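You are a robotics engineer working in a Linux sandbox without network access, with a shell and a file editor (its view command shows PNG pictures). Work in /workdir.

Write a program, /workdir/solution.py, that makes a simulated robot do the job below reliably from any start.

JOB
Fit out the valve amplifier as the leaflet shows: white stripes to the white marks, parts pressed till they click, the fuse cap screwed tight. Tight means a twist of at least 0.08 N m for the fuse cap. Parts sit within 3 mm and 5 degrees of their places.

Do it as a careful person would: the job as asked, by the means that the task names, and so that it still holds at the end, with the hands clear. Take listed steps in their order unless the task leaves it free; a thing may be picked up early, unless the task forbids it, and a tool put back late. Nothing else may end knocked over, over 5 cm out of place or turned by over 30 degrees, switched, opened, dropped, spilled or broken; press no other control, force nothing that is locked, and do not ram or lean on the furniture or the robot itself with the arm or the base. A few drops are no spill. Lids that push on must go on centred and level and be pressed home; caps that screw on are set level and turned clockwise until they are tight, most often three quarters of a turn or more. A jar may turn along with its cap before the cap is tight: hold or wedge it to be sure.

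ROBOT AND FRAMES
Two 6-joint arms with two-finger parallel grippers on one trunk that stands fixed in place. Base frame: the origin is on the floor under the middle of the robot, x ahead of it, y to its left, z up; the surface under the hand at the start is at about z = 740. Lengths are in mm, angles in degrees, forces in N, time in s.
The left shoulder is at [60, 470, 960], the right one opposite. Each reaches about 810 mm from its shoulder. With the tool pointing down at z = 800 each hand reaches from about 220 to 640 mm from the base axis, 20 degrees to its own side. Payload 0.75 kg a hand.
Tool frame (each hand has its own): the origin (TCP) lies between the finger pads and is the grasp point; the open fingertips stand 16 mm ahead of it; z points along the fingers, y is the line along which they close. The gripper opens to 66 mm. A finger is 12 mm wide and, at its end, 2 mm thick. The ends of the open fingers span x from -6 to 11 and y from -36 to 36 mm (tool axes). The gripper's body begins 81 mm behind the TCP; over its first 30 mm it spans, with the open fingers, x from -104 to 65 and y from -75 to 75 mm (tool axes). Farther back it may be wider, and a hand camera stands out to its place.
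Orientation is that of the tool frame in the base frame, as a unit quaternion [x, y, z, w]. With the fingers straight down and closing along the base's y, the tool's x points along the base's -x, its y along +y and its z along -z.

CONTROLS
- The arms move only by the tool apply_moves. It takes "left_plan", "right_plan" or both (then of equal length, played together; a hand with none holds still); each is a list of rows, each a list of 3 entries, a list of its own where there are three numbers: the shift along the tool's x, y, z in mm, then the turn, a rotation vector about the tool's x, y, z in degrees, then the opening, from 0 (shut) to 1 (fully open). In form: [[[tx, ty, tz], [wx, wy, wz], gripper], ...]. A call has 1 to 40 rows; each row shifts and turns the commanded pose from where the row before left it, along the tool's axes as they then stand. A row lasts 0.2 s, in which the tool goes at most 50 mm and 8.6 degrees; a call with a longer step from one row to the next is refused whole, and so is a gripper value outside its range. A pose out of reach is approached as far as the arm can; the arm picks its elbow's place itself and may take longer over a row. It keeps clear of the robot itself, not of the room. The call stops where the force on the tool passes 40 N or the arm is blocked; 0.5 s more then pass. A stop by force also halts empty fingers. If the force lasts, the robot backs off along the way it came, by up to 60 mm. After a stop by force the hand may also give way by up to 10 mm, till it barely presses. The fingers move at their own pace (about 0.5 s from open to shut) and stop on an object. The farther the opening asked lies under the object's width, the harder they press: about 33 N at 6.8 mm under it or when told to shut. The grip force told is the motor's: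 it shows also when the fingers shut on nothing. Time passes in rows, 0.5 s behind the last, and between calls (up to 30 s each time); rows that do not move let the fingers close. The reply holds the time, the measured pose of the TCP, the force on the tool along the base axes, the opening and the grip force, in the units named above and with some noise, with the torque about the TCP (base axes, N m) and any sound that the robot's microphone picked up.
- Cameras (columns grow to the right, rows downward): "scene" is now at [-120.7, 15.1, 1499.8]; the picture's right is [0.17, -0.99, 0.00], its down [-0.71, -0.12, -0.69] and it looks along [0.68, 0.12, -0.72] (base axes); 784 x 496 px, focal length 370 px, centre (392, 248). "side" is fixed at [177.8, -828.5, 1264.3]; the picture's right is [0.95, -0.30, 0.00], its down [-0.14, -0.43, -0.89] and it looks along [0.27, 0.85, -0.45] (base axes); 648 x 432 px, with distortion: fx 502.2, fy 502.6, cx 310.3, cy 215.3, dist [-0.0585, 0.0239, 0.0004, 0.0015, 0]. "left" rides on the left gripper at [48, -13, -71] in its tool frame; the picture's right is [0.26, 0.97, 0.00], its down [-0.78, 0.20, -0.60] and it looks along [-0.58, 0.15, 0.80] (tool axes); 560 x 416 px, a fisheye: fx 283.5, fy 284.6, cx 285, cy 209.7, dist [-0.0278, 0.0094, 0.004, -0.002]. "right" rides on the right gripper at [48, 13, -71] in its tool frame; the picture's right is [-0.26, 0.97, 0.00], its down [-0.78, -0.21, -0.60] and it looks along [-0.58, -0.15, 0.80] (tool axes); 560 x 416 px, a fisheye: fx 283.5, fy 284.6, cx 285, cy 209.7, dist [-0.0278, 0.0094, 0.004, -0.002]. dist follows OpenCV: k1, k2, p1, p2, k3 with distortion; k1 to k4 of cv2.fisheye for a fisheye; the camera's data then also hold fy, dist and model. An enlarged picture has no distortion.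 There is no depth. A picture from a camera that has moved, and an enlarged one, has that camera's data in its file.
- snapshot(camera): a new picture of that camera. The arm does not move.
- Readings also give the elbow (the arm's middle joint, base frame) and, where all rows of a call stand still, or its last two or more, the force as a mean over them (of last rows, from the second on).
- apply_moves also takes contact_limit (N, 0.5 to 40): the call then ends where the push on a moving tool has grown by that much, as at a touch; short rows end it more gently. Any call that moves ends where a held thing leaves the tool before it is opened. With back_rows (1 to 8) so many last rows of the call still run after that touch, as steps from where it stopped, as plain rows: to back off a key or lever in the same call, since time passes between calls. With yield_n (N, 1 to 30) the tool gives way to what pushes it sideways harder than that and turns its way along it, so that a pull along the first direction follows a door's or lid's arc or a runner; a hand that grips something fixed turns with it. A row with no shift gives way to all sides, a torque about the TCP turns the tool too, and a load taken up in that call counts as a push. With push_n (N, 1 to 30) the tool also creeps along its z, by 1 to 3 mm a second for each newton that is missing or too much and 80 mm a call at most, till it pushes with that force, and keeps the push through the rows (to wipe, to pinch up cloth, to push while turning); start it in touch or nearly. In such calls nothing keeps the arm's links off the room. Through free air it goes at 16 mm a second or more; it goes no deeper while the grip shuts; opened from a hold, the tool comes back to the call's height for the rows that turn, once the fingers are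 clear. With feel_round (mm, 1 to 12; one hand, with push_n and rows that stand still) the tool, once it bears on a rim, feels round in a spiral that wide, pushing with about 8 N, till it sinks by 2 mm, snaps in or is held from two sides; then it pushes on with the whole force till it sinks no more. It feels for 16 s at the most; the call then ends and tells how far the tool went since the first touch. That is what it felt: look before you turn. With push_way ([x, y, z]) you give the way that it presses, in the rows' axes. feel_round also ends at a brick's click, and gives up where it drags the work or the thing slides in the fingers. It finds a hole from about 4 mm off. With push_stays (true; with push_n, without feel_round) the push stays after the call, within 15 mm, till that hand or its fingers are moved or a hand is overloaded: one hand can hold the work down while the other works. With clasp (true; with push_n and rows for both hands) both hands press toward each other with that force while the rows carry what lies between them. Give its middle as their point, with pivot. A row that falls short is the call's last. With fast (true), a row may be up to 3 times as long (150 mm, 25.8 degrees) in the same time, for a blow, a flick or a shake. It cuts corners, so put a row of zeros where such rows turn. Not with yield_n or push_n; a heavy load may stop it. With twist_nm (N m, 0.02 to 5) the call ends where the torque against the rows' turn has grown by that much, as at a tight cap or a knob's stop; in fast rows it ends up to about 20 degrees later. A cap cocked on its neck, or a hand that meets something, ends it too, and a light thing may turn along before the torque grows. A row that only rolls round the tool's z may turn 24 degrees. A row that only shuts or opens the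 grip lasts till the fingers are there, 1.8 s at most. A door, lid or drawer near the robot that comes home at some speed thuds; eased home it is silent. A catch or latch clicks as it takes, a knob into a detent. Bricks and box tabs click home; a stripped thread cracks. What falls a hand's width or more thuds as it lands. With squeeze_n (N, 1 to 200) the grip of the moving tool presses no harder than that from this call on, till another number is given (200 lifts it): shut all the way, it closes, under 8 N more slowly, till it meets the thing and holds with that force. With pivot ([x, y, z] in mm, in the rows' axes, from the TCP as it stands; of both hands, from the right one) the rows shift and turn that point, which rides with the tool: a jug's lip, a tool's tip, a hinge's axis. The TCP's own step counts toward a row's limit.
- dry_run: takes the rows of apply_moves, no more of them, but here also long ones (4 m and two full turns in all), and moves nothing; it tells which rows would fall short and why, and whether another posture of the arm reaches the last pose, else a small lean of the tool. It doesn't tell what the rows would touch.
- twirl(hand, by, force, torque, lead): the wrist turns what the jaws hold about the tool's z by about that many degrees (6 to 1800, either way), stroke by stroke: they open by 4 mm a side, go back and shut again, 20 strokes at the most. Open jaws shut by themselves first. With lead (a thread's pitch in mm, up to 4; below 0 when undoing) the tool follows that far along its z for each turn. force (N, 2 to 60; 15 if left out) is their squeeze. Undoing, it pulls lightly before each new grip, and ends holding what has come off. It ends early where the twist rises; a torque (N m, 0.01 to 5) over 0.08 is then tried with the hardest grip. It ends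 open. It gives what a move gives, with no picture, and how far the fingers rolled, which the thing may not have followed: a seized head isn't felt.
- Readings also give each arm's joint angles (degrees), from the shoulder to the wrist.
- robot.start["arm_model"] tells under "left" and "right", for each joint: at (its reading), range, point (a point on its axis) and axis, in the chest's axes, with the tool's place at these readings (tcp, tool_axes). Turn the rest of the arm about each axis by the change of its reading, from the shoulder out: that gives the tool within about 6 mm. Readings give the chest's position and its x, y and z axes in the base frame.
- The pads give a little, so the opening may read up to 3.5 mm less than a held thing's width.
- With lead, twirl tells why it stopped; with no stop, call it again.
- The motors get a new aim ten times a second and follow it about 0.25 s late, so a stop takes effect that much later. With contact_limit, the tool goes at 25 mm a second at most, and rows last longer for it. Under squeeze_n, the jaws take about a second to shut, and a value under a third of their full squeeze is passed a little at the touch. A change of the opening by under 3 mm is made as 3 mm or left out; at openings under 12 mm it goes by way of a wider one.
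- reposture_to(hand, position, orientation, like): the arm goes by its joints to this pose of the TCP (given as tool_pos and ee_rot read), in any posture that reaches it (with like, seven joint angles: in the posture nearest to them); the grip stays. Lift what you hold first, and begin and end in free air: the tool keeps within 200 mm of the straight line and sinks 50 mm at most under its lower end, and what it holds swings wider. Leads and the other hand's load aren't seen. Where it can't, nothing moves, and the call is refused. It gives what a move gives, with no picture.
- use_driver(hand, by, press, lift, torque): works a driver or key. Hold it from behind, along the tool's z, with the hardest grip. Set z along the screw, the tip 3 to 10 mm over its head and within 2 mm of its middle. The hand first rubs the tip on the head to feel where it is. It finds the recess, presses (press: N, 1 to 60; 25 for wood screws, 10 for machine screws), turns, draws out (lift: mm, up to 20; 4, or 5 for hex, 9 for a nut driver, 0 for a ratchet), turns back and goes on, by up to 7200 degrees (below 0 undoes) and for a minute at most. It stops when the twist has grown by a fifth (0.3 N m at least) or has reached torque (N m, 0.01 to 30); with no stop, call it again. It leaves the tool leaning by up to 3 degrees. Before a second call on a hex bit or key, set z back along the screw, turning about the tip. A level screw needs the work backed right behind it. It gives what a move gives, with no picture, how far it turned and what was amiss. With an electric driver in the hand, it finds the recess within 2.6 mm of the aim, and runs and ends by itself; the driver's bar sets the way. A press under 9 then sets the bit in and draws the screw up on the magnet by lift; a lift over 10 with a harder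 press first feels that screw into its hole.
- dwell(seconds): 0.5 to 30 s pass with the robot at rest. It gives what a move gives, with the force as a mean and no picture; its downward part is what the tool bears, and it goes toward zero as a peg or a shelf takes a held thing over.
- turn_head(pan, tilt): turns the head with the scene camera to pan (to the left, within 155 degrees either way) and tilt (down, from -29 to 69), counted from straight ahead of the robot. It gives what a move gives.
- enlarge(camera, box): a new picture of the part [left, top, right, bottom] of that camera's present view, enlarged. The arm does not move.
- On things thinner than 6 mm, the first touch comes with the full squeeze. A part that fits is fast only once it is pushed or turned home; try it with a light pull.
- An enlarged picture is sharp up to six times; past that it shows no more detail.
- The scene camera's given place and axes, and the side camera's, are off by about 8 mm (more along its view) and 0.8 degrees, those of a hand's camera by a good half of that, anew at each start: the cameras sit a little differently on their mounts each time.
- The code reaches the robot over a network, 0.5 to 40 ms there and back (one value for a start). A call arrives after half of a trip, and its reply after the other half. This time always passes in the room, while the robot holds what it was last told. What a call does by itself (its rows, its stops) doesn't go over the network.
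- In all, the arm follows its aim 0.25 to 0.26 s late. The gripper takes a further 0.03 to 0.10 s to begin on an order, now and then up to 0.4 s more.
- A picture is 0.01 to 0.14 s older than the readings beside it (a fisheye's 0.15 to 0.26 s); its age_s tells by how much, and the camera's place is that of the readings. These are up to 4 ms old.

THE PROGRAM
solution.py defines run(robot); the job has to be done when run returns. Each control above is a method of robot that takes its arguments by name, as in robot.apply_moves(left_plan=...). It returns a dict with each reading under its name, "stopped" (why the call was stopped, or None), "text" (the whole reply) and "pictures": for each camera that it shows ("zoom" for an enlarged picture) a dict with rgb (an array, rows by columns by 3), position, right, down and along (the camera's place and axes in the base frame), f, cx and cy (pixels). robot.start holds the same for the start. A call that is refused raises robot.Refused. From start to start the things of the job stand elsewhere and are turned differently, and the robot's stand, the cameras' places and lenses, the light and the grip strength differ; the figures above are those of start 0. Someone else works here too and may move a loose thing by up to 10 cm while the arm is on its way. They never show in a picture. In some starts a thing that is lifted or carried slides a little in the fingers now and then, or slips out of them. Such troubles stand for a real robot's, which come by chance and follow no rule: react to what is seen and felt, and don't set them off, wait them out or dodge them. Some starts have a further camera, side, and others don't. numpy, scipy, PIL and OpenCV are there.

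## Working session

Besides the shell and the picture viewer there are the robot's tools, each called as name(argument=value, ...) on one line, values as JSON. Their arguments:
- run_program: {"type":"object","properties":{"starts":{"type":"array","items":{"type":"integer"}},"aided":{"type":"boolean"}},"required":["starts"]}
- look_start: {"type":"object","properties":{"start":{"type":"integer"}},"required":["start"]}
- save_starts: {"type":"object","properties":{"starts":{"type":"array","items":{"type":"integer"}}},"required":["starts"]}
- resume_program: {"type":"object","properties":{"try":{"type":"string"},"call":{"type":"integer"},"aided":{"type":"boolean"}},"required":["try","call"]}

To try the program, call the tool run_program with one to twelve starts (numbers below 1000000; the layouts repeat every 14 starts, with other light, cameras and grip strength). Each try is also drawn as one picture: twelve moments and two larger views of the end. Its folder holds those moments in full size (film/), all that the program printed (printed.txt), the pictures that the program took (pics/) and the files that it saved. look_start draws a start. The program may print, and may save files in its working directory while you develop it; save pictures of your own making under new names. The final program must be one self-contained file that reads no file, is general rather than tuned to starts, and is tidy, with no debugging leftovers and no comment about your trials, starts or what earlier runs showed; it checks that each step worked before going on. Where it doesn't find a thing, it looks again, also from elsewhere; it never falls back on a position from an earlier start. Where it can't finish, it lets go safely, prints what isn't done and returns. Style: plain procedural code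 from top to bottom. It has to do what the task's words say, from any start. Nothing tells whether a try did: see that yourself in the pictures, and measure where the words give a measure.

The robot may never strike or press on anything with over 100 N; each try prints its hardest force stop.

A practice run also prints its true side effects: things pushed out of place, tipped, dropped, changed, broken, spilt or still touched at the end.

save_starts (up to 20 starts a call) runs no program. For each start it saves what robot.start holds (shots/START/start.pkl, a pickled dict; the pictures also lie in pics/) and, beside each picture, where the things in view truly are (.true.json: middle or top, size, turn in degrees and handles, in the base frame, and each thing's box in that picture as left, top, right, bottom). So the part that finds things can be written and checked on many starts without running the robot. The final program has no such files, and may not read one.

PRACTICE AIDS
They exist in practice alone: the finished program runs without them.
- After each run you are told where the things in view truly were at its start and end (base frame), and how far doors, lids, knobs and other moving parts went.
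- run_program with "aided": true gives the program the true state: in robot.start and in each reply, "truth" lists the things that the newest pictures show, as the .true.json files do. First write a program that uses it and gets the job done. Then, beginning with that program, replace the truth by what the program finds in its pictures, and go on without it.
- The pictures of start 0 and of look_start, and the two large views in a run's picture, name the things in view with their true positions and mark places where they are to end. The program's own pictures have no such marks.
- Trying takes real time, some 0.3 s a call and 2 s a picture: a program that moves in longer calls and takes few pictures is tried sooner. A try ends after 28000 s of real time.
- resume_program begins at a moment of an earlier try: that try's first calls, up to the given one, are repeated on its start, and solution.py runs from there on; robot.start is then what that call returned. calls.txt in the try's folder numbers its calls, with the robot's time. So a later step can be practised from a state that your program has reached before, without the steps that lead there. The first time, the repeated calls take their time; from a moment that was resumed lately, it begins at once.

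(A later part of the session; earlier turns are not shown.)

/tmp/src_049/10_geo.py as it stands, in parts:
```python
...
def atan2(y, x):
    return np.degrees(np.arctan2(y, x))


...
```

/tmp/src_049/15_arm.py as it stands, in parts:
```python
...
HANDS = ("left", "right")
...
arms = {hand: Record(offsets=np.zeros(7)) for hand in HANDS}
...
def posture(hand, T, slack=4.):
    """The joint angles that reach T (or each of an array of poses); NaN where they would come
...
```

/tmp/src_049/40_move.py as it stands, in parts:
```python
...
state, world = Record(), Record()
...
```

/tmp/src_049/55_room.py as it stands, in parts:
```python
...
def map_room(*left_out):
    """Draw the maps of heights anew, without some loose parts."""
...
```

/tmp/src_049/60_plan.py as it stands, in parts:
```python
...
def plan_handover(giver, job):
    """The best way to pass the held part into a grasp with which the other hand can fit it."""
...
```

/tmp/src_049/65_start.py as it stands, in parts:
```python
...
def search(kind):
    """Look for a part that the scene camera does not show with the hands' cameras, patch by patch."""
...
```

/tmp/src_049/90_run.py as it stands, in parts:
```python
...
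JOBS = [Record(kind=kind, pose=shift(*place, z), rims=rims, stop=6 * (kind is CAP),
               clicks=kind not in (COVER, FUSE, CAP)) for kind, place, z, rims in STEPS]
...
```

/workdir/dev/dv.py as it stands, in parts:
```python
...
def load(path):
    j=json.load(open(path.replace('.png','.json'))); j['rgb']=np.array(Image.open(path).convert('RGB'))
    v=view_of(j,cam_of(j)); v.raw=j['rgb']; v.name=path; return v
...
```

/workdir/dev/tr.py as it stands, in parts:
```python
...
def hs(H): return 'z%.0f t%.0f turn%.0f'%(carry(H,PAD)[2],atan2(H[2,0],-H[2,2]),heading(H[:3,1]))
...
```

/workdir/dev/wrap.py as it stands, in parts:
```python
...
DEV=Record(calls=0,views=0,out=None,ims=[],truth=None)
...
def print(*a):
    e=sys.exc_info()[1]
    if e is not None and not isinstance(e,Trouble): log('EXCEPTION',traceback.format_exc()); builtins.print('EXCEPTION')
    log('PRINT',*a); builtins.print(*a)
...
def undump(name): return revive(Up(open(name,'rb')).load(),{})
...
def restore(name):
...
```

```bash
cd /workdir; export OMP_NUM_THREADS=1 OPENBLAS_NUM_THREADS=1; cat > /tmp/tp.py <<'EOF'
exec(open('/workdir/dev/off.py').read())
import collections
cases=[]; hist=collections.Counter()
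for R in sorted(glob.glob('/workdir/runs/04[5-7]_start*')+glob.glob('/workdir/runs/050_start*')):
    if not os.path.exists(R+'/out.txt'): continue
    job=None
    for l in open(R+'/out.txt'):
        m=re.search(r'==== JOB (\d+)',l)
        if m: job=int(m[1])
        m=re.search(r"#(\d+) plan_handover \['(\w+)'\] \('z\d+ t(-?\d+) turn(-?\d+)', 'cost ([\d.]+)'",l)
        if m and JOBS[job].kind.pins:
            hist[int(m[3])]+=1
            if int(m[3])>=30: cases.append((R,int(m[1]),m[2],job,int(m[3]),float(m[5])))
print(sorted(hist.items())); print(len(cases))
_sc=seat_costs
def sc(pen):
    def f(hand,job,holds):
        tilt=atan2(holds[:,2,0],-holds[:,2,2])
        return _sc(hand,job,holds)+pen*(tilt>26)*(job.kind.pins>0)
    return f
DEV.out=open('/dev/null','w')
for R,call,giver,job,t,cost in cases:
    cks=[f for f in sorted(glob.glob(R+'/ck*.pkl')) if int(f[-8:-4])<=call]
    if not os.path.isdir(R+'/v') or not cks: print(R,'no data'); continue
    restore(cks[-1])
    D=None
    for f in sorted(glob.glob(R+'/v/[0-9][0-9][0-9].pkl'))[DEV.views-1:]:
        d=undump(f)
        if d['call']>call: break
        D=d
    world.loose=D['loose']; map_room()
    for h in HANDS:
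        arms[h].load=D['loads'][h]; arms[h].motors=posture(h,D['tools'][h],0)-arms[h].offsets[:6]
    if not arms[giver].load: print(R,'no load'); continue
    arms[giver].width=arms[giver].load.width
    out=[]
    for pen in (0,6):
        seat_costs=sc(pen); t0=time.process_time(); o=plan_handover(giver,JOBS[job])
        out.append(o and (hs(o.hold),round(o.cost,1),round(time.process_time()-t0)))
    print(R[-12:],call,JOBS[job].kind.name,t,cost,out,flush=True)
EOF
timeout 560 python /tmp/tp.py
```

```text
[(-42, 5), (-36, 12), (-30, 19), (-24, 28), (-18, 7), (-12, 25), (-6, 32), (0, 51), (12, 3), (18, 3), (24, 11), (30, 7), (36, 4), (42, 3)]
14Traceback (most recent call last):
  File "/tmp/tp.py", line 39, in <module>
    out.append(o and (hs(o.hold),round(o.cost,1),round(time.process_time()-t0)))
                      ^^
NameError: name 'hs' is not defined
```

```bash
cd /workdir; export OMP_NUM_THREADS=1 OPENBLAS_NUM_THREADS=1; sed -i "s/^_sc=seat_costs/hs=lambda H:'t%.0f turn%.0f'%(atan2(H[2,0],-H[2,2]),heading(H[:3,1]))\n_sc=seat_costs/" /tmp/tp.py; timeout 570 python /tmp/tp.py
```

```text
[(-42, 5), (-36, 12), (-30, 19), (-24, 28), (-18, 7), (-12, 25), (-6, 32), (0, 51), (12, 3), (18, 3), (24, 11), (30, 7), (36, 4), (42, 3)]
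14
045_start306 567 large valve 30 8.2 [('t-24 turn-75', np.float64(3.8), 7), ('t-24 turn-75', np.float64(3.8), 7)]
046_start311 750 large valve 42 12.2 [('t-24 turn-75', np.float64(3.2), 10), ('t-24 turn-75', np.float64(3.2), 9)]
046_start313 331 small valve 42 13.3 [('t-36 turn-45', np.float64(6.5), 0), ('t-36 turn-45', np.float64(6.5), 0)]
046_start314 456 brown-based valve 30 9.5 [('t-30 turn-90', np.float64(4.9), 4), ('t-30 turn-90', np.float64(4.9), 4)]
046_start316 343 small valve 36 9.6 [('t-24 turn-105', np.float64(3.5), 1), ('t-24 turn-105', np.float64(3.5), 1)]
046_start319 758 large valve 30 7.9 [('t-24 turn-75', np.float64(3.0), 6), ('t-24 turn-75', np.float64(3.0), 6)]
047_start320 584 brown-based valve 36 10.4 [('t-30 turn-105', np.float64(4.3), 5), ('t-30 turn-105', np.float64(4.3), 4)]
047_start320 779 large valve 30 8.2 [('t-30 turn-90', np.float64(4.0), 11), ('t-30 turn-90', np.float64(4.0), 11)]
047_start327 321 small valve 36 12.8 [('t-42 turn-45', np.float64(6.6), 0), ('t-42 turn-45', np.float64(6.6), 0)]
050_start323 353 small valve 30 8.6 [('t-30 turn-105', np.float64(4.0), 3), ('t-30 turn-105', np.float64(4.0), 3)]
050_start330 335 small valve 30 7.8 [('t-24 turn-105', np.float64(3.4), 1), ('t-24 turn-105', np.float64(3.4), 1)]
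050_start333 439 brown-based valve 42 12.1 [('t-30 turn-90', np.float64(4.0), 7), ('t-30 turn-90', np.float64(4.0), 7)]
050_start334 439 brown-based valve 36 9.6 [('t-30 turn-90', np.float64(4.6), 7), ('t-30 turn-90', np.float64(4.6), 7)]
050_start334 604 large valve 30 8.2 [('t-24 turn-75', np.float64(3.6), 7), ('t-24 turn-75', np.float64(3.6), 6)]
```

```bash
cd /workdir; export OMP_NUM_THREADS=1 OPENBLAS_NUM_THREADS=1; sed -i "s/if d\['call'\]>call: break/if d['call']>call: D['loads']=d['loads']; break/" /tmp/tp.py; timeout 570 python /tmp/tp.py
```

```text
[(-42, 5), (-36, 12), (-30, 19), (-24, 28), (-18, 7), (-12, 25), (-6, 32), (0, 51), (12, 3), (18, 3), (24, 11), (30, 7), (36, 4), (42, 3)]
14
045_start306 567 large valve 30 8.2 [('t30 turn15', np.float64(8.2), 19), ('t24 turn120', np.float64(12.3), 20)]
046_start311 750 large valve 42 12.2 [('t42 turn45', np.float64(12.2), 52), ('t42 turn45', np.float64(18.2), 60)]
046_start313 331 small valve 42 13.3 [('t42 turn105', np.float64(13.3), 8), ('t42 turn105', np.float64(19.3), 10)]
046_start314 456 brown-based valve 30 9.5 [('t30 turn30', np.float64(9.5), 12), ('t24 turn30', np.float64(12.9), 12)]
046_start316 343 small valve 36 9.6 [('t36 turn30', np.float64(9.6), 20), ('t36 turn30', np.float64(15.6), 24)]
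046_start319 758 large valve 30 7.9 [('t30 turn120', np.float64(7.9), 31), ('t18 turn120', np.float64(11.0), 35)]
047_start320 584 brown-based valve 36 10.4 [('t36 turn45', np.float64(10.4), 27), ('t36 turn45', np.float64(16.4), 31)]
047_start320 779 large valve 30 8.2 [('t30 turn15', np.float64(8.2), 22), ('t24 turn120', np.float64(12.5), 27)]
047_start327 321 small valve 36 12.8 [('t36 turn135', np.float64(12.8), 10), ('t-42 turn-90', np.float64(15.2), 10)]
050_start323 353 small valve 30 8.6 [('t30 turn30', np.float64(8.6), 9), ('t24 turn60', np.float64(10.5), 9)]
050_start330 335 small valve 30 7.8 [('t30 turn45', np.float64(7.8), 14), ('t30 turn45', np.float64(13.8), 24)]
050_start333 439 brown-based valve 42 12.1 [('t42 turn15', np.float64(12.1), 23), ('t42 turn15', np.float64(18.1), 23)]
```

```bash
cd /workdir; cat src/*.py > solution.py; python -m py_compile solution.py && wc -l solution.py; python dev/unused.py; grep -n -i -E "open\(|pickle|truth|debug|start [0-9]|trial|TODO|imwrite|np\.save|np\.load" solution.py; awk 'length>120' solution.py | wc -l; cp solution.py /tmp/final_a.py
```

```text
2738 solution.py
unused top ['_', 'run']
twice []
fuse_outline unused {'kind'}
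find_trays unused {'eye'}
calibrate unused {'eye'}
fuse_in_stand unused {'eye'}
unread fields []
lines 2738 longest [120, 120, 120, 120, 120, 120, 120, 120] over120 0
0
```

run_program(starts=[336,337,338,339,340,341,342,343,344,345])

```text
start 336: the program ran to its end; ended at 1367 s after 788 calls; force stops 0; side effects: none; picture: runs/051_start336/film.png
truly, at the start (base frame, mm): amplifier chassis middle [620.0, 65.0, 789.0], turned 91.0 degrees; fuse middle [555.0, -180.0, 764.0], turned -90.0 degrees; transformer cover middle [598.0, -350.0, 776.0], turned 171.0 degrees; large valve middle [577.0, 293.0, 767.0], turned 38.0 degrees; large valve middle [684.0, 298.0, 767.0], turned -158.0 degrees; brown-based valve middle [708.0, 477.0, 765.0], turned 171.0 degrees; small valve middle [571.0, 358.0, 758.0], turned -146.0 degrees; small valve middle [594.0, 449.0, 758.0], turned -35.0 degrees; valve screen middle [468.0, 372.0, 766.0], turned -107.0 degrees; valve screen middle [319.0, 301.0, 758.0], turned -102.0 degrees; capacitor middle [523.0, -269.0, 763.0], turned -98.0 degrees; capacitor middle [571.0, -231.0, 763.0], turned -79.0 degrees; grey knob middle [311.0, -138.0, 749.0], turned -17.0 degrees; black knob middle [318.0, -238.0, 749.0], turned 93.0 degrees; grey knob middle [436.0, -377.0, 757.0], turned -26.0 degrees; fuse cap middle [654.0, -225.0, 760.0], turned -150.0 degrees
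truly, at the end (base frame, mm): amplifier chassis middle [350.0, 50.0, 789.0], turned 90.0 degrees; fuse middle [288.0, 168.0, 804.0], turned 29.0 degrees; transformer cover middle [299.0, -54.0, 816.0], turned 90.0 degrees; large valve middle [362.0, 10.0, 848.0], turned 90.0 degrees; large valve middle [362.0, 90.0, 848.0], turned 90.0 degrees; brown-based valve middle [290.0, 20.0, 838.0], turned 90.0 degrees; small valve middle [368.0, -55.0, 824.0], turned 90.0 degrees; small valve middle [368.0, 155.0, 824.0], turned 90.0 degrees; valve screen middle [368.0, 155.0, 826.0], turned 152.0 degrees; valve screen middle [368.0, -55.0, 826.0], turned 29.0 degrees; capacitor middle [288.0, 122.0, 818.0], turned 102.0 degrees; capacitor middle [288.0, 75.0, 818.0], turned -80.0 degrees; grey knob middle [420.0, 125.0, 800.0], turned 90.0 degrees; black knob middle [420.0, 50.0, 800.0], turned 89.0 degrees; grey knob middle [420.0, -25.0, 800.0], turned 91.0 degrees; fuse cap middle [288.0, 168.0, 813.0], turned -71.0 degrees
The amplifier is fitted out.

start 337: the program ran to its end; ended at 1095 s after 592 calls; force stops 10, the hardest at 43 N; side effects: none; picture: runs/051_start337/film.png
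truly, at the start (base frame, mm): amplifier chassis middle [602.0, 58.0, 789.0], turned -95.0 degrees; fuse middle [558.0, -207.0, 764.0], turned -91.0 degrees; transformer cover middle [554.0, -362.0, 776.0], turned -91.0 degrees; large valve middle [628.0, 436.0, 767.0], turned -137.0 degrees; large valve middle [532.0, 294.0, 767.0], turned -9.0 degrees; brown-based valve middle [787.0, 455.0, 755.0], turned 177.0 degrees; small valve middle [759.0, 403.0, 750.0], turned -116.0 degrees; small valve middle [557.0, 374.0, 758.0], turned -11.0 degrees; valve screen middle [446.0, 413.0, 766.0], turned 100.0 degrees; valve screen middle [331.0, 275.0, 758.0], turned 68.0 degrees; capacitor middle [602.0, -184.0, 763.0], turned -39.0 degrees; capacitor middle [676.0, -284.0, 763.0], turned -106.0 degrees; grey knob middle [426.0, -109.0, 749.0], turned -131.0 degrees; black knob middle [508.0, -283.0, 757.0], turned 77.0 degrees; grey knob middle [471.0, -338.0, 757.0], turned 39.0 degrees; fuse cap middle [645.0, -382.0, 760.0], turned -104.0 degrees
truly, at the end (base frame, mm): amplifier chassis middle [346.0, 26.0, 789.0], turned -90.0 degrees; fuse middle [408.0, -92.0, 804.0], turned 179.0 degrees; transformer cover middle [397.0, 130.0, 816.0], turned 90.0 degrees; large valve middle [628.0, 436.0, 767.0], turned -137.0 degrees; large valve middle [532.0, 294.0, 767.0], turned -9.0 degrees; brown-based valve middle [787.0, 455.0, 755.0], turned 177.0 degrees; small valve middle [759.0, 403.0, 750.0], turned -116.0 degrees; small valve middle [323.0, 132.0, 834.0], turned -95.0 degrees; valve screen middle [446.0, 413.0, 766.0], turned 100.0 degrees; valve screen middle [331.0, 275.0, 758.0], turned 68.0 degrees; capacitor middle [408.0, 1.0, 818.0], turned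 -49.0 degrees; capacitor middle [408.0, -47.0, 818.0], turned -174.0 degrees; grey knob middle [369.0, -162.0, 749.0], turned -119.0 degrees; black knob middle [507.0, -284.0, 757.0], turned 77.0 degrees; grey knob middle [471.0, -339.0, 757.0], turned 39.0 degrees; fuse cap middle [408.0, -92.0, 813.0], turned 137.0 degrees
Trouble: a move was stopped (stopped in row 4 (left hand): the force on the tool passed its limit at 40 N (the readings are from after the stop); the commanded pose is now the measured one).
Trouble: a move was stopped (stopped in row 3 (left hand): the force on the tool passed its limit at 42 N (the readings are from after the stop); the commanded pose is now the measured one).
Trouble: a move was stopped (stopped in row 4 (left hand): the force on the tool passed its limit at 40 N (the readings are from after the stop); the commanded pose is now the measured one).
Trouble: a move was stopped (stopped in row 4 (left hand): the force on the tool passed its limit at 40 N (the readings are from after the stop); the commanded pose is now the measured one).
Trouble: a move was stopped (stopped in row 1 (left hand): the force on the tool passed its limit at 40 N (the readings are from after the stop); the commanded pose is now the measured one).
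Trouble: a move was stopped (stopped in row 4 (left hand): the force on the tool passed its limit at 42 N (the readings are from after the stop); the commanded pose is now the measured one).
Trouble: a move was stopped (stopped in row 4 (left hand): the force on the tool passed its limit at 40 N (the readings are from after the stop); the commanded pose is now the measured one).
Trouble: a move was stopped (stopped in row 2 (left hand): the force on the tool passed its limit at 43 N (the readings are from after the stop); the commanded pose is now the measured one).
Trouble: a move was stopped (stopped in row 3 (left hand): the force on the tool passed its limit at 43 N (the readings are from after the stop); the commanded pose is now the measured one).
Trouble: a move was stopped (stopped in row 1 (left hand): the force on the tool passed its limit at 41 N (the readings are from after the stop); the commanded pose is now the measured one).
Giving up: a step failed again and again.
Not done: the small valve is not fitted; the small valve is not fitted; the brown-based valve is not fitted; the screen is not fitted; the screen is not fitted; the large valve is not fitted; the large valve is not fitted; the black knob is not fitted; the grey knob is not fitted; the grey knob is not fitted.

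start 338: the program ran to its end; ended at 3138 s after 2311 calls; force stops 1, the hardest at 40 N; side effects: none; picture: runs/051_start338/film.png
truly, at the start (base frame, mm): amplifier chassis middle [524.0, 44.0, 789.0], turned -168.0 degrees; fuse middle [555.0, -180.0, 764.0], turned -90.0 degrees; transformer cover middle [609.0, -327.0, 776.0], turned -83.0 degrees; large valve middle [568.0, 254.0, 768.0], turned -27.0 degrees; large valve middle [647.0, 421.0, 767.0], turned -114.0 degrees; brown-based valve middle [713.0, 403.0, 765.0], turned 122.0 degrees; small valve middle [685.0, 319.0, 758.0], turned 158.0 degrees; small valve middle [543.0, 397.0, 758.0], turned -172.0 degrees; valve screen middle [367.0, 306.0, 758.0], turned -165.0 degrees; valve screen middle [456.0, 365.0, 766.0], turned -80.0 degrees; capacitor middle [680.0, -209.0, 763.0], turned -175.0 degrees; capacitor middle [633.0, -242.0, 763.0], turned 124.0 degrees; grey knob middle [422.0, -145.0, 757.0], turned 15.0 degrees; black knob middle [496.0, -254.0, 757.0], turned -153.0 degrees; grey knob middle [281.0, -265.0, 749.0], turned 11.0 degrees; fuse cap middle [520.0, -337.0, 760.0], turned 5.0 degrees
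truly, at the end (base frame, mm): amplifier chassis middle [394.0, 26.0, 789.0], turned 179.0 degrees; fuse middle [275.0, -33.0, 804.0], turned 84.0 degrees; transformer cover middle [496.0, -29.0, 816.0], turned -1.0 degrees; large valve middle [434.0, 37.0, 848.0], turned 178.0 degrees; large valve middle [354.0, 39.0, 848.0], turned 179.0 degrees; brown-based valve middle [423.0, -35.0, 838.0], turned 178.0 degrees; small valve middle [290.0, 46.0, 824.0], turned 179.0 degrees; small valve middle [499.0, 41.0, 824.0], turned 178.0 degrees; valve screen middle [290.0, 46.0, 826.0], turned 66.0 degrees; valve screen middle [499.0, 41.0, 826.0], turned 14.0 degrees; capacitor middle [320.0, -35.0, 818.0], turned -139.0 degrees; capacitor middle [367.0, -35.0, 818.0], turned 130.0 degrees; grey knob middle [321.0, 97.0, 800.0], turned 177.0 degrees; black knob middle [396.0, 96.0, 800.0], turned 177.0 degrees; grey knob middle [471.0, 94.0, 800.0], turned 177.0 degrees; fuse cap middle [275.0, -33.0, 813.0], turned 107.0 degrees
Trouble: a move was stopped (stopped in row 1 (left hand): the force on the tool passed its limit at 40 N (the readings are from after the stop); the commanded pose is now the measured one).
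Trouble: a place is out of reach.
Trouble: the seat of the small valve is out of reach.
Trouble: the brown-based valve does not go into its seat.
Trouble: the brown-based valve does not go into its seat.
Trouble: the brown-based valve does not go into its seat.
Trouble: a place is out of reach.
Trouble: the seat of the screen is out of reach.
Trouble: the grasp on the large valve missed.
Trouble: the large valve does not go into its seat.
Trouble: the large valve does not go into its seat.
Trouble: the seat of the large valve is out of reach.
Trouble: the grasp on the black knob missed.
The amplifier is fitted out.

start 339: the program ran to its end; ended at 1693 s after 1027 calls; force stops 0; side effects: none; picture: runs/051_start339/film.png
truly, at the start (base frame, mm): amplifier chassis middle [557.0, 57.0, 789.0], turned -91.0 degrees; fuse middle [557.0, -194.0, 764.0], turned -88.0 degrees; transformer cover middle [562.0, -348.0, 776.0], turned -88.0 degrees; large valve middle [555.0, 368.0, 767.0], turned -55.0 degrees; large valve middle [615.0, 282.0, 768.0], turned 19.0 degrees; brown-based valve middle [645.0, 452.0, 796.0], turned 150.0 degrees; small valve middle [695.0, 221.0, 756.0], turned -133.0 degrees; small valve middle [537.0, 223.0, 750.0], turned -85.0 degrees; valve screen middle [429.0, 379.0, 765.0], turned -146.0 degrees; valve screen middle [441.0, 441.0, 766.0], turned 52.0 degrees; capacitor middle [687.0, -227.0, 763.0], turned 88.0 degrees; capacitor middle [650.0, -168.0, 763.0], turned -128.0 degrees; grey knob middle [491.0, -164.0, 757.0], turned -149.0 degrees; black knob middle [303.0, -303.0, 749.0], turned 89.0 degrees; grey knob middle [465.0, -388.0, 757.0], turned -145.0 degrees; fuse cap middle [624.0,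 -339.0, 760.0], turned 180.0 degrees
truly, at the end (base frame, mm): amplifier chassis middle [344.0, 34.0, 789.0], turned -90.0 degrees; fuse middle [406.0, -83.0, 804.0], turned -179.0 degrees; transformer cover middle [396.0, 138.0, 816.0], turned 89.0 degrees; large valve middle [332.0, 74.0, 848.0], turned -90.0 degrees; large valve middle [332.0, -6.0, 848.0], turned -90.0 degrees; brown-based valve middle [404.0, 64.0, 838.0], turned -90.0 degrees; small valve middle [326.0, -71.0, 824.0], turned -91.0 degrees; small valve middle [326.0, 139.0, 824.0], turned -91.0 degrees; valve screen middle [326.0, -71.0, 826.0], turned 103.0 degrees; valve screen middle [326.0, 139.0, 826.0], turned 131.0 degrees; capacitor middle [406.0, 9.0, 818.0], turned -145.0 degrees; capacitor middle [406.0, -38.0, 819.0], turned -69.0 degrees; grey knob middle [274.0, -41.0, 800.0], turned -91.0 degrees; black knob middle [274.0, 34.0, 800.0], turned -90.0 degrees; grey knob middle [274.0, 109.0, 800.0], turned -90.0 degrees; fuse cap middle [406.0, -84.0, 813.0], turned 79.0 degrees
Trouble: the brown-based valve does not go into its seat.
Trouble: the screen was not taken over.
Trouble: the large valve is not to be seen in the hand.
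The amplifier is fitted out.

start 340: the program ran to its end; ended at 1467 s after 842 calls; force stops 0; side effects: none; picture: runs/051_start340/film.png
truly, at the start (base frame, mm): amplifier chassis middle [576.0, 23.0, 789.0], turned 175.0 degrees; fuse middle [555.0, -180.0, 764.0], turned -90.0 degrees; transformer cover middle [553.0, -358.0, 776.0], turned -111.0 degrees; large valve middle [528.0, 251.0, 768.0], turned -61.0 degrees; large valve middle [709.0, 436.0, 767.0], turned -4.0 degrees; brown-based valve middle [579.0, 148.0, 755.0], turned -113.0 degrees; small valve middle [602.0, 383.0, 758.0], turned 31.0 degrees; small valve middle [584.0, 459.0, 758.0], turned 29.0 degrees; valve screen middle [453.0, 452.0, 766.0], turned 2.0 degrees; valve screen middle [467.0, 320.0, 786.0], turned -89.0 degrees; capacitor middle [656.0, -195.0, 763.0], turned -131.0 degrees; capacitor middle [700.0, -320.0, 763.0], turned -179.0 degrees; grey knob middle [428.0, -182.0, 757.0], turned 54.0 degrees; black knob middle [469.0, -292.0, 757.0], turned 149.0 degrees; grey knob middle [314.0, -237.0, 749.0], turned 107.0 degrees; fuse cap middle [627.0, -335.0, 760.0], turned 68.0 degrees
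truly, at the end (base frame, mm): amplifier chassis middle [406.0, 24.0, 789.0], turned 178.0 degrees; fuse middle [286.0, -34.0, 804.0], turned 118.0 degrees; transformer cover middle [509.0, -32.0, 816.0], turned -2.0 degrees; large valve middle [447.0, 35.0, 848.0], turned 178.0 degrees; large valve middle [367.0, 38.0, 848.0], turned 178.0 degrees; brown-based valve middle [434.0, -37.0, 838.0], turned 179.0 degrees; small valve middle [512.0, 38.0, 824.0], turned 178.0 degrees; small valve middle [302.0, 46.0, 824.0], turned 178.0 degrees; valve screen middle [512.0, 38.0, 826.0], turned 41.0 degrees; valve screen middle [302.0, 46.0, 826.0], turned 14.0 degrees; capacitor middle [331.0, -35.0, 818.0], turned -129.0 degrees; capacitor middle [379.0, -37.0, 818.0], turned -148.0 degrees; grey knob middle [484.0, 91.0, 800.0], turned 178.0 degrees; black knob middle [409.0, 94.0, 800.0], turned 177.0 degrees; grey knob middle [334.0, 97.0, 800.0], turned 176.0 degrees; fuse cap middle [286.0, -34.0, 813.0], turned -108.0 degrees
The amplifier is fitted out.

start 341: the program ran to its end; ended at 1995 s after 1338 calls; force stops 0; side effects: none; picture: runs/051_start341/film.png
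truly, at the start (base frame, mm): amplifier chassis middle [535.0, 50.0, 789.0], turned -153.0 degrees; fuse middle [555.0, -180.0, 764.0], turned -90.0 degrees; transformer cover middle [555.0, -335.0, 776.0], turned -90.0 degrees; large valve middle [589.0, 402.0, 767.0], turned 37.0 degrees; large valve middle [700.0, 305.0, 767.0], turned -163.0 degrees; brown-based valve middle [646.0, 433.0, 762.0], turned -98.0 degrees; small valve middle [543.0, 295.0, 758.0], turned -110.0 degrees; small valve middle [770.0, 436.0, 750.0], turned 142.0 degrees; valve screen middle [336.0, 280.0, 758.0], turned 42.0 degrees; valve screen middle [454.0, 387.0, 766.0], turned -65.0 degrees; capacitor middle [605.0, -231.0, 763.0], turned -144.0 degrees; capacitor middle [665.0, -381.0, 763.0], turned 155.0 degrees; grey knob middle [377.0, -173.0, 749.0], turned 120.0 degrees; black knob middle [480.0, -291.0, 757.0], turned -37.0 degrees; grey knob middle [483.0, -358.0, 757.0], turned -125.0 degrees; fuse cap middle [612.0, -166.0, 760.0], turned -44.0 degrees
truly, at the end (base frame, mm): amplifier chassis middle [415.0, 24.0, 789.0], turned -168.0 degrees; fuse middle [312.0, -60.0, 804.0], turned 102.0 degrees; transformer cover middle [527.0, -6.0, 816.0], turned 12.0 degrees; large valve middle [452.0, 44.0, 848.0], turned -168.0 degrees; large valve middle [374.0, 28.0, 848.0], turned -169.0 degrees; brown-based valve middle [457.0, -28.0, 838.0], turned -168.0 degrees; small valve middle [515.0, 63.0, 824.0], turned -169.0 degrees; small valve middle [309.0, 21.0, 824.0], turned -169.0 degrees; valve screen middle [309.0, 21.0, 826.0], turned 70.0 degrees; valve screen middle [515.0, 63.0, 826.0], turned 56.0 degrees; capacitor middle [403.0, -41.0, 818.0], turned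 179.0 degrees; capacitor middle [357.0, -51.0, 818.0], turned -128.0 degrees; grey knob middle [328.0, 78.0, 800.0], turned -169.0 degrees; black knob middle [401.0, 93.0, 800.0], turned -169.0 degrees; grey knob middle [475.0, 108.0, 800.0], turned -170.0 degrees; fuse cap middle [312.0, -60.0, 813.0], turned -151.0 degrees
Trouble: the grey knob does not go into its seat.
Trouble: the grey knob does not go into its seat.
Trouble: the grey knob does not go into its seat.
The amplifier is fitted out.

start 342: the program ran to its end; ended at 1608 s after 1005 calls; force stops 0; side effects: none; picture: runs/051_start342/film.png
truly, at the start (base frame, mm): amplifier chassis middle [550.0, 60.0, 789.0], turned -90.0 degrees; fuse middle [567.0, -172.0, 764.0], turned -89.0 degrees; transformer cover middle [572.0, -293.0, 776.0], turned -137.0 degrees; large valve middle [528.0, 446.0, 767.0], turned 42.0 degrees; large valve middle [685.0, 267.0, 768.0], turned -179.0 degrees; brown-based valve middle [675.0, 366.0, 762.0], turned 143.0 degrees; small valve middle [557.0, 251.0, 762.0], turned -140.0 degrees; small valve middle [624.0, 416.0, 758.0], turned 175.0 degrees; valve screen middle [453.0, 365.0, 766.0], turned 39.0 degrees; valve screen middle [353.0, 465.0, 758.0], turned 80.0 degrees; capacitor middle [691.0, -313.0, 763.0], turned 147.0 degrees; capacitor middle [677.0, -209.0, 763.0], turned 73.0 degrees; grey knob middle [334.0, -69.0, 749.0], turned 38.0 degrees; black knob middle [375.0, -346.0, 749.0], turned -81.0 degrees; grey knob middle [457.0, -346.0, 757.0], turned 164.0 degrees; fuse cap middle [616.0, -165.0, 760.0], turned 57.0 degrees
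truly, at the end (base frame, mm): amplifier chassis middle [341.0, 54.0, 789.0], turned -90.0 degrees; fuse middle [404.0, -63.0, 804.0], turned 176.0 degrees; transformer cover middle [393.0, 159.0, 816.0], turned 90.0 degrees; large valve middle [329.0, 94.0, 848.0], turned -90.0 degrees; large valve middle [330.0, 14.0, 848.0], turned -89.0 degrees; brown-based valve middle [401.0, 84.0, 838.0], turned -89.0 degrees; small valve middle [324.0, -51.0, 824.0], turned -90.0 degrees; small valve middle [323.0, 159.0, 824.0], turned -89.0 degrees; valve screen middle [324.0, -51.0, 826.0], turned -165.0 degrees; valve screen middle [323.0, 159.0, 826.0], turned 161.0 degrees; capacitor middle [404.0, -19.0, 818.0], turned -38.0 degrees; capacitor middle [404.0, 29.0, 818.0], turned 95.0 degrees; grey knob middle [272.0, -21.0, 800.0], turned -89.0 degrees; black knob middle [271.0, 54.0, 800.0], turned -89.0 degrees; grey knob middle [271.0, 129.0, 800.0], turned -90.0 degrees; fuse cap middle [404.0, -64.0, 813.0], turned -111.0 degrees
Trouble: the transformer cover does not go into its seat.
Trouble: the grasp on the screen missed.
Trouble: a move was stopped (stopped in row 6 (left hand): the held thing left the tool; the commanded pose is now the measured one).
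The amplifier is fitted out.

start 343: the program ran to its end; ended at 1589 s after 900 calls; force stops 0; side effects: none; picture: runs/051_start343/film.png
truly, at the start (base frame, mm): amplifier chassis middle [547.0, 84.0, 789.0], turned 178.0 degrees; fuse middle [531.0, -199.0, 764.0], turned -81.0 degrees; transformer cover middle [641.0, -214.0, 776.0], turned -150.0 degrees; large valve middle [520.0, 263.0, 771.0], turned 140.0 degrees; large valve middle [613.0, 469.0, 767.0], turned 141.0 degrees; brown-based valve middle [713.0, 437.0, 766.0], turned -84.0 degrees; small valve middle [669.0, 331.0, 758.0], turned -144.0 degrees; small valve middle [568.0, 340.0, 758.0], turned 83.0 degrees; valve screen middle [485.0, 374.0, 766.0], turned -17.0 degrees; valve screen middle [319.0, 233.0, 758.0], turned -95.0 degrees; capacitor middle [687.0, -307.0, 763.0], turned 123.0 degrees; capacitor middle [642.0, -367.0, 763.0], turned 98.0 degrees; grey knob middle [392.0, -83.0, 749.0], turned 66.0 degrees; black knob middle [469.0, -307.0, 757.0], turned 124.0 degrees; grey knob middle [462.0, -411.0, 757.0], turned -35.0 degrees; fuse cap middle [549.0, -356.0, 760.0], turned -154.0 degrees
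truly, at the end (base frame, mm): amplifier chassis middle [399.0, 26.0, 789.0], turned -179.0 degrees; fuse middle [282.0, -37.0, 804.0], turned 99.0 degrees; transformer cover middle [504.0, -25.0, 816.0], turned 0.0 degrees; large valve middle [439.0, 38.0, 848.0], turned -179.0 degrees; large valve middle [359.0, 38.0, 848.0], turned -179.0 degrees; brown-based valve middle [429.0, -34.0, 838.0], turned -179.0 degrees; small valve middle [294.0, 43.0, 824.0], turned -179.0 degrees; small valve middle [504.0, 45.0, 824.0], turned -179.0 degrees; valve screen middle [294.0, 43.0, 826.0], turned -135.0 degrees; valve screen middle [504.0, 45.0, 826.0], turned 30.0 degrees; capacitor middle [326.0, -37.0, 818.0], turned -40.0 degrees; capacitor middle [374.0, -36.0, 818.0], turned -161.0 degrees; grey knob middle [473.0, 97.0, 800.0], turned 180.0 degrees; black knob middle [398.0, 96.0, 800.0], turned 180.0 degrees; grey knob middle [323.0, 95.0, 800.0], turned -180.0 degrees; fuse cap middle [281.0, -37.0, 813.0], turned 29.0 degrees
Trouble: the seat of the small valve is out of reach.
Trouble: there is no grasp on the black knob.
The amplifier is fitted out.

start 344: the program ran to its end; ended at 1753 s after 985 calls; force stops 0; side effects: none; picture: runs/051_start344/film.png
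truly, at the start (base frame, mm): amplifier chassis middle [554.0, 2.0, 789.0], turned -92.0 degrees; fuse middle [571.0, -241.0, 764.0], turned -93.0 degrees; transformer cover middle [635.0, -258.0, 776.0], turned 0.0 degrees; large valve middle [685.0, 419.0, 767.0], turned -173.0 degrees; large valve middle [704.0, 244.0, 768.0], turned 89.0 degrees; brown-based valve middle [583.0, 318.0, 763.0], turned -138.0 degrees; small valve middle [523.0, 264.0, 758.0], turned 150.0 degrees; small valve middle [532.0, 308.0, 758.0], turned 120.0 degrees; valve screen middle [354.0, 454.0, 758.0], turned 78.0 degrees; valve screen middle [327.0, 277.0, 758.0], turned -107.0 degrees; capacitor middle [699.0, -253.0, 763.0], turned -65.0 degrees; capacitor middle [530.0, -413.0, 763.0], turned -141.0 degrees; grey knob middle [338.0, -143.0, 749.0], turned 88.0 degrees; black knob middle [463.0, -303.0, 757.0], turned -67.0 degrees; grey knob middle [356.0, -362.0, 749.0], turned 101.0 degrees; fuse cap middle [538.0, -308.0, 760.0], turned -87.0 degrees
truly, at the end (base frame, mm): amplifier chassis middle [347.0, 22.0, 789.0], turned -90.0 degrees; fuse middle [409.0, -96.0, 804.0], turned 177.0 degrees; transformer cover middle [398.0, 127.0, 816.0], turned 90.0 degrees; large valve middle [335.0, -18.0, 848.0], turned -89.0 degrees; large valve middle [335.0, 62.0, 848.0], turned -90.0 degrees; brown-based valve middle [407.0, 52.0, 838.0], turned -89.0 degrees; small valve middle [328.0, 127.0, 824.0], turned -90.0 degrees; small valve middle [329.0, -83.0, 824.0], turned -89.0 degrees; valve screen middle [329.0, -83.0, 826.0], turned -90.0 degrees; valve screen middle [328.0, 127.0, 826.0], turned 150.0 degrees; capacitor middle [409.0, -51.0, 818.0], turned -179.0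 degrees; capacitor middle [409.0, -2.0, 818.0], turned 176.0 degrees; grey knob middle [277.0, -53.0, 800.0], turned -90.0 degrees; black knob middle [277.0, 22.0, 800.0], turned -89.0 degrees; grey knob middle [277.0, 97.0, 800.0], turned -90.0 degrees; fuse cap middle [409.0, -96.0, 813.0], turned 123.0 degrees
Trouble: the small valve has shifted in the hand.
Trouble: the small valve does not go into its seat.
Trouble: the seat of the small valve is out of reach.
The amplifier is fitted out.

start 345: the program ran to its end; ended at 1371 s after 827 calls; force stops 0; side effects: none; picture: runs/051_start345/film.png
truly, at the start (base frame, mm): amplifier chassis middle [549.0, 43.0, 789.0], turned 170.0 degrees; fuse middle [556.0, -175.0, 764.0], turned -87.0 degrees; transformer cover middle [530.0, -337.0, 776.0], turned -34.0 degrees; large valve middle [708.0, 431.0, 773.0], turned 63.0 degrees; large valve middle [574.0, 292.0, 767.0], turned 95.0 degrees; brown-based valve middle [556.0, 357.0, 763.0], turned 75.0 degrees; small valve middle [530.0, 437.0, 758.0], turned -121.0 degrees; small valve middle [599.0, 392.0, 758.0], turned -173.0 degrees; valve screen middle [290.0, 249.0, 758.0], turned 94.0 degrees; valve screen middle [297.0, 428.0, 758.0], turned 105.0 degrees; capacitor middle [660.0, -164.0, 763.0], turned -96.0 degrees; capacitor middle [708.0, -350.0, 763.0], turned -173.0 degrees; grey knob middle [463.0, -144.0, 757.0], turned 161.0 degrees; black knob middle [470.0, -248.0, 757.0], turned 76.0 degrees; grey knob middle [357.0, -284.0, 749.0], turned 59.0 degrees; fuse cap middle [576.0, -215.0, 760.0], turned -150.0 degrees
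truly, at the end (base frame, mm): amplifier chassis middle [392.0, 22.0, 789.0], turned 177.0 degrees; fuse middle [271.0, -34.0, 804.0], turned 89.0 degrees; transformer cover middle [493.0, -37.0, 816.0], turned -3.0 degrees; large valve middle [353.0, 36.0, 848.0], turned 177.0 degrees; large valve middle [433.0, 32.0, 848.0], turned 177.0 degrees; brown-based valve middle [419.0, -39.0, 838.0], turned 177.0 degrees; small valve middle [288.0, 46.0, 824.0], turned 177.0 degrees; small valve middle [498.0, 34.0, 824.0], turned 175.0 degrees; valve screen middle [498.0, 34.0, 826.0], turned 29.0 degrees; valve screen middle [288.0, 46.0, 826.0], turned 57.0 degrees; capacitor middle [364.0, -38.0, 818.0], turned -74.0 degrees; capacitor middle [316.0, -36.0, 818.0], turned -103.0 degrees; grey knob middle [471.0, 88.0, 800.0], turned 176.0 degrees; black knob middle [396.0, 92.0, 800.0], turned 176.0 degrees; grey knob middle [321.0, 96.0, 800.0], turned 176.0 degrees; fuse cap middle [271.0, -33.0, 813.0], turned 14.0 degrees
The amplifier is fitted out.
```

```bash
cd /workdir; ls runs/051_start337; ls runs/051_start337/pics | tail -90 | tr '\n' ' '; wc runs/051_start337/calls.txt; sed -n 335,440p runs/051_start337/calls.txt | cut -c1-200
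```

```text
calls.txt
film
film.png
pics
printed.txt
solution.py
530_zoom.json 530_zoom.png 531_zoom.json 531_zoom.png 532_zoom.json 532_zoom.png 533_zoom.json 533_zoom.png 534_zoom.json 534_zoom.png 535_zoom.json 535_zoom.png 536_zoom.json 536_zoom.png 537_zoom.json 537_zoom.png 540_zoom.json 540_zoom.png 553_zoom.json 553_zoom.png 554_zoom.json 554_zoom.png 555_zoom.json 555_zoom.png 556_zoom.json 556_zoom.png 557_zoom.json 557_zoom.png 558_zoom.json 558_zoom.png 559_zoom.json 559_zoom.png 560_zoom.json 560_zoom.png 563_zoom.json 563_zoom.png 575_zoom.json 575_zoom.png 576_zoom.json 576_zoom.png 577_zoom.json 577_zoom.png 578_zoom.json 578_zoom.png 579_zoom.json 579_zoom.png 580_zoom.json 580_zoom.png 581_zoom.json 581_zoom.png 582_zoom.json 582_zoom.png 586_zoom.json 586_zoom.png 598_zoom.json 598_zoom.png 599_zoom.json 599_zoom.png 600_zoom.json 600_zoom.png 601_zoom.json 601_zoom.png 602_zoom.json 602_zoom.png 603_zoom.json 603_zoom.png 604_zoom.json 604_zoom.png 605_zoom.json 605_zoom.png 608_zoom.json 608_zoom.png 622_zoom.json 622_zoom.png 623_zoom.json 623_zoom.png 624_zoom.json 624_zoom.png 625_zoom.json 625_zoom.png 626_zoom.json 626_zoom.png 627_zoom.json 627_zoom.png 628_zoom.json 628_zoom.png 629_zoom.json 629_zoom.png 632_zoom.json 632_zoom.png   592  2368 13387 runs/051_start337/calls.txt
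335 646.0 s apply_moves
336 647.0 s apply_moves
337 648.7 s apply_moves
338 649.9 s apply_moves
339 650.9 s apply_moves
340 652.4 s apply_moves
341 660.8 s apply_moves
342 669.3 s apply_moves
343 669.3 s enlarge
344 671.8 s apply_moves
345 671.9 s enlarge
346 680.7 s apply_moves
347 685.2 s apply_moves
348 685.3 s enlarge
349 685.5 s enlarge
350 685.6 s enlarge
351 687.2 s apply_moves
352 688.2 s apply_moves
353 689.1 s apply_moves
354 690.1 s apply_moves
355 691.0 s apply_moves
356 692.7 s apply_moves
357 694.1 s apply_moves
358 695.0 s apply_moves
359 695.0 s enlarge
360 695.3 s enlarge
361 695.4 s enlarge
362 697.5 s apply_moves
363 698.8 s apply_moves
364 700.1 s apply_moves
365 701.5 s apply_moves
366 702.8 s apply_moves
367 704.1 s apply_moves
368 705.3 s apply_moves
369 706.1 s apply_moves
370 707.7 s apply_moves
371 707.8 s enlarge
372 714.8 s apply_moves
373 715.7 s apply_moves
374 719.9 s apply_moves
375 719.9 s enlarge
376 722.1 s apply_moves
377 724.3 s apply_moves
378 725.6 s apply_moves
379 726.9 s apply_moves
380 728.3 s apply_moves
381 729.6 s apply_moves
382 730.9 s apply_moves
383 731.6 s reposture_to
384 732.5 s apply_moves
385 733.3 s apply_moves
386 737.3 s apply_moves
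387 737.3 s enlarge
388 737.8 s enlarge
389 738.0 s enlarge
390 738.2 s enlarge
391 738.4 s enlarge
392 738.6 s enlarge
393 738.8 s enlarge
394 754.2 s enlarge
395 755.2 s apply_moves
396 759.5 s apply_moves
397 759.5 s enlarge
398 761.7 s apply_moves
399 762.7 s apply_moves
400 764.8 s apply_moves
401 766.1 s apply_moves
402 767.5 s apply_moves
403 768.8 s apply_moves
404 770.2 s apply_moves
405 771.3 s apply_moves
406 772.0 s reposture_to
407 773.0 s apply_moves
408 773.9 s apply_moves
409 777.9 s apply_moves
410 777.9 s enlarge
411 778.5 s enlarge
412 778.7 s enlarge
413 778.9 s enlarge
414 779.1 s enlarge
415 779.3 s enlarge
416 779.5 s enlarge
417 794.6 s enlarge
418 795.6 s apply_moves
419 799.9 s apply_moves
420 799.9 s enlarge
421 802.2 s apply_moves
422 803.1 s apply_moves
423 804.1 s apply_moves
424 805.0 s apply_moves
425 805.9 s apply_moves
426 808.1 s apply_moves
427 809.4 s apply_moves
428 810.8 s apply_moves
429 812.1 s apply_moves
430 813.5 s apply_moves
431 814.3 s reposture_to
432 815.0 s apply_moves
433 815.9 s apply_moves
434 820.0 s apply_moves
435 820.0 s enlarge
436 820.6 s enlarge
437 820.8 s enlarge
438 821.0 s enlarge
439 821.1 s enlarge
440 821.4 s enlarge
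```

View /workdir/runs/051_start337/film.png

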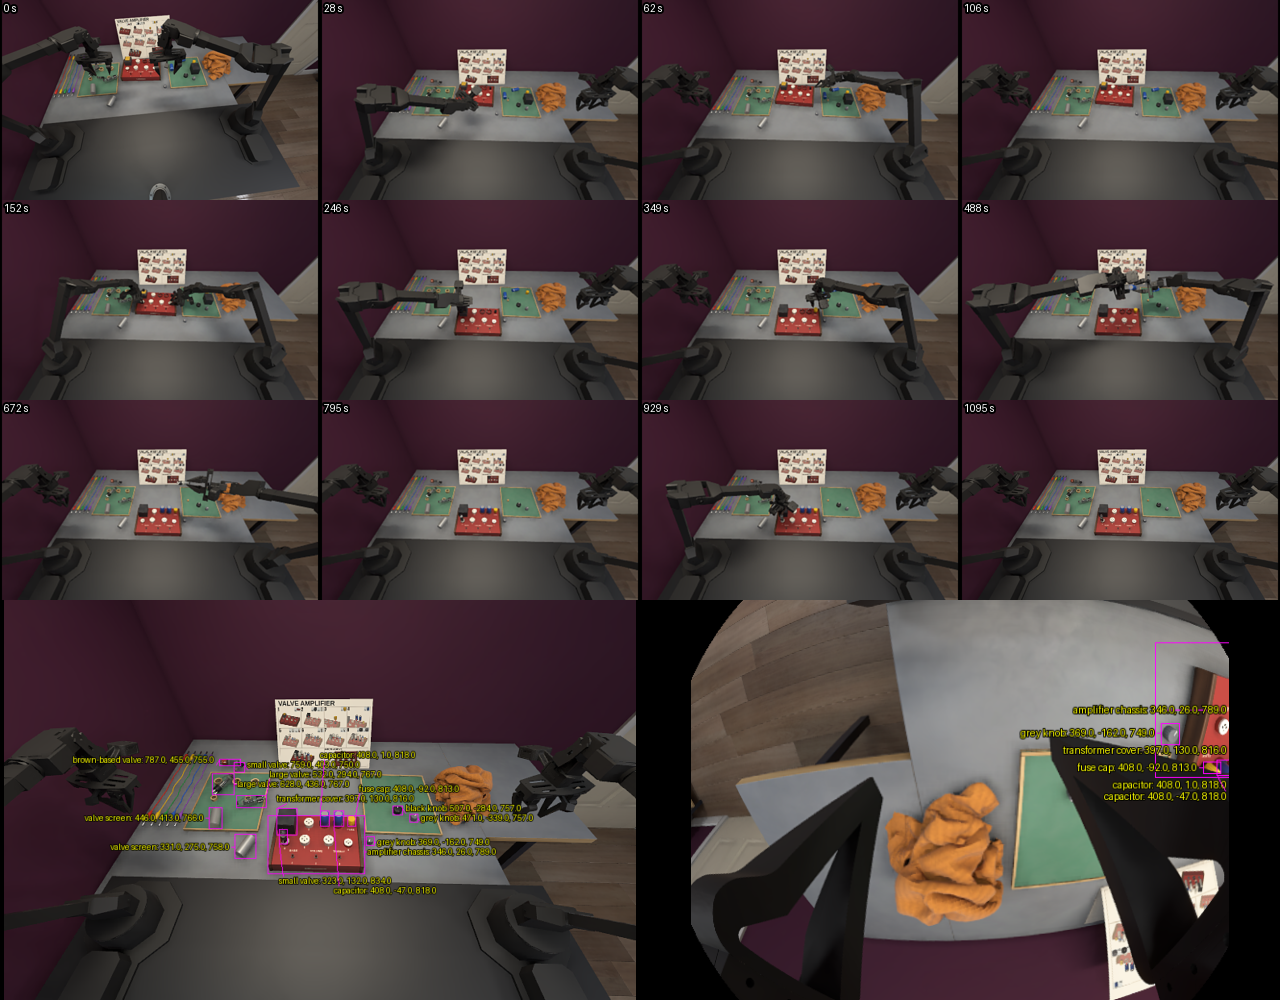

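```bash
cd /workdir; ls runs/051_start337/pics/*.png | xargs -n1 basename | tr '\n' ' ' | cut -c1-3000; echo; cat runs/051_start337/pics/632_zoom.json; ls -la --time-style=full-iso runs/051_start3*/printed.txt; ls -la --time-style=full-iso runs/050_start3*/printed.txt
```

```text
000_left.png 000_right.png 000_scene.png 000_side.png 006_scene.png 007_zoom.png 008_zoom.png 011_zoom.png 013_zoom.png 016_zoom.png 019_zoom.png 022_zoom.png 025_zoom.png 028_zoom.png 032_zoom.png 034_zoom.png 037_zoom.png 040_zoom.png 043_zoom.png 046_zoom.png 049_zoom.png 052_zoom.png 053_zoom.png 054_zoom.png 055_zoom.png 056_zoom.png 057_zoom.png 058_zoom.png 063_zoom.png 111_zoom.png 112_zoom.png 113_zoom.png 114_zoom.png 115_zoom.png 116_zoom.png 117_zoom.png 120_zoom.png 136_zoom.png 144_zoom.png 145_zoom.png 146_zoom.png 151_zoom.png 152_zoom.png 153_zoom.png 154_zoom.png 155_zoom.png 156_zoom.png 164_zoom.png 165_zoom.png 166_zoom.png 171_zoom.png 175_zoom.png 184_zoom.png 185_zoom.png 186_zoom.png 194_zoom.png 195_zoom.png 196_zoom.png 202_zoom.png 204_zoom.png 215_zoom.png 216_zoom.png 217_zoom.png 224_zoom.png 225_zoom.png 226_zoom.png 232_zoom.png 235_zoom.png 273_zoom.png 279_zoom.png 281_zoom.png 283_zoom.png 286_zoom.png 297_zoom.png 298_zoom.png 299_zoom.png 305_zoom.png 306_zoom.png 307_zoom.png 318_zoom.png 324_zoom.png 327_zoom.png 329_zoom.png 331_zoom.png 339_zoom.png 340_zoom.png 342_zoom.png 349_zoom.png 350_zoom.png 351_zoom.png 360_zoom.png 368_zoom.png 370_zoom.png 372_zoom.png 375_zoom.png 377_zoom.png 387_zoom.png 390_zoom.png 393_zoom.png 394_zoom.png 395_zoom.png 404_zoom.png 405_zoom.png 406_zoom.png 417_zoom.png 421_zoom.png 433_zoom.png 434_zoom.png 435_zoom.png 436_zoom.png 437_zoom.png 438_zoom.png 439_zoom.png 440_zoom.png 444_zoom.png 457_zoom.png 458_zoom.png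 459_zoom.png 460_zoom.png 461_zoom.png 462_zoom.png 463_zoom.png 464_zoom.png 468_zoom.png 483_zoom.png 484_zoom.png 485_zoom.png 486_zoom.png 487_zoom.png 488_zoom.png 489_zoom.png 490_zoom.png 494_zoom.png 506_zoom.png 507_zoom.png 508_zoom.png 509_zoom.png 510_zoom.png 511_zoom.png 512_zoom.png 513_zoom.png 516_zoom.png 530_zoom.png 531_zoom.png 532_zoom.png 533_zoom.png 534_zoom.png 535_zoom.png 536_zoom.png 537_zoom.png 540_zoom.png 553_zoom.png 554_zoom.png 555_zoom.png 556_zoom.png 557_zoom.png 558_zoom.png 559_zoom.png 560_zoom.png 563_zoom.png 575_zoom.png 576_zoom.png 577_zoom.png 578_zoom.png 579_zoom.png 580_zoom.png 581_zoom.png 582_zoom.png 586_zoom.png 598_zoom.png 599_zoom.png 600_zoom.png 601_zoom.png 602_zoom.png 603_zoom.png 604_zoom.png 605_zoom.png 608_zoom.png 622_zoom.png 623_zoom.png 624_zoom.png 625_zoom.png 626_zoom.png 627_zoom.png 628_zoom.png 629_zoom.png 632_zoom.png 

{"position": [340.3, 177.4, 984.3], "right": [0.9572, -0.2895, -0.0014], "down": [-0.2293, -0.761, 0.6069], "along": [-0.1767, -0.5806, -0.7948], "f": 428.4, "cx": 258.8, "cy": 458.8, "age_s": 0.209}-rw-r--r-- 1 agent agent   29 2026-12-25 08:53:46.439434474 +0000 runs/051_start336/printed.txt
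-rw-r--r-- 1 agent agent 2263 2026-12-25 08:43:17.103411472 +0000 runs/051_start337/printed.txt
-rw-r--r-- 1 agent agent  814 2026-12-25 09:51:22.455560788 +0000 runs/051_start338/printed.txt
-rw-r--r-- 1 agent agent  183 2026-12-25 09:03:48.071456463 +0000 runs/051_start339/printed.txt
-rw-r--r-- 1 agent agent   29 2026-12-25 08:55:50.819439020 +0000 runs/051_start340/printed.txt
-rw-r--r-- 1 agent agent  179 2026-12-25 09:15:32.511482209 +0000 runs/051_start341/printed.txt
-rw-r--r-- 1 agent agent  262 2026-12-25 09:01:01.403537688 +0000 runs/051_start342/printed.txt
-rw-r--r-- 1 agent agent  129 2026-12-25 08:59:16.587446540 +0000 runs/051_start343/printed.txt
-rw-r--r-- 1 agent agent  185 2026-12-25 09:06:14.355461809 +0000 runs/051_start344/printed.txt
-rw-r--r-- 1 agent agent   29 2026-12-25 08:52:33.359431803 +0000 runs/051_start345/printed.txt
-rw-r--r-- 1 agent agent  83 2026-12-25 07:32:31.027256281 +0000 runs/050_start322/printed.txt
-rw-r--r-- 1 agent agent  85 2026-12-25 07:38:49.295270107 +0000 runs/050_start323/printed.txt
-rw-r--r-- 1 agent agent 297 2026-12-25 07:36:45.215265572 +0000 runs/050_start325/printed.txt
-rw-r--r-- 1 agent agent 133 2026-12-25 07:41:52.659276808 +0000 runs/050_start326/printed.txt
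-rw-r--r-- 1 agent agent  85 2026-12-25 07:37:17.287266744 +0000 runs/050_start330/printed.txt
-rw-r--r-- 1 agent agent 209 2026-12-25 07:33:35.787258648 +0000 runs/050_start331/printed.txt
-rw-r--r-- 1 agent agent  79 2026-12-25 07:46:26.211286806 +0000 runs/050_start332/printed.txt
-rw-r--r-- 1 agent agent  81 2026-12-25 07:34:54.211261514 +0000 runs/050_start333/printed.txt
-rw-r--r-- 1 agent agent  85 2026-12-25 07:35:36.191263049 +0000 runs/050_start334/printed.txt
-rw-r--r-- 1 agent agent 216 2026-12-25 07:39:37.635271873 +0000 runs/050_start335/printed.txt
```

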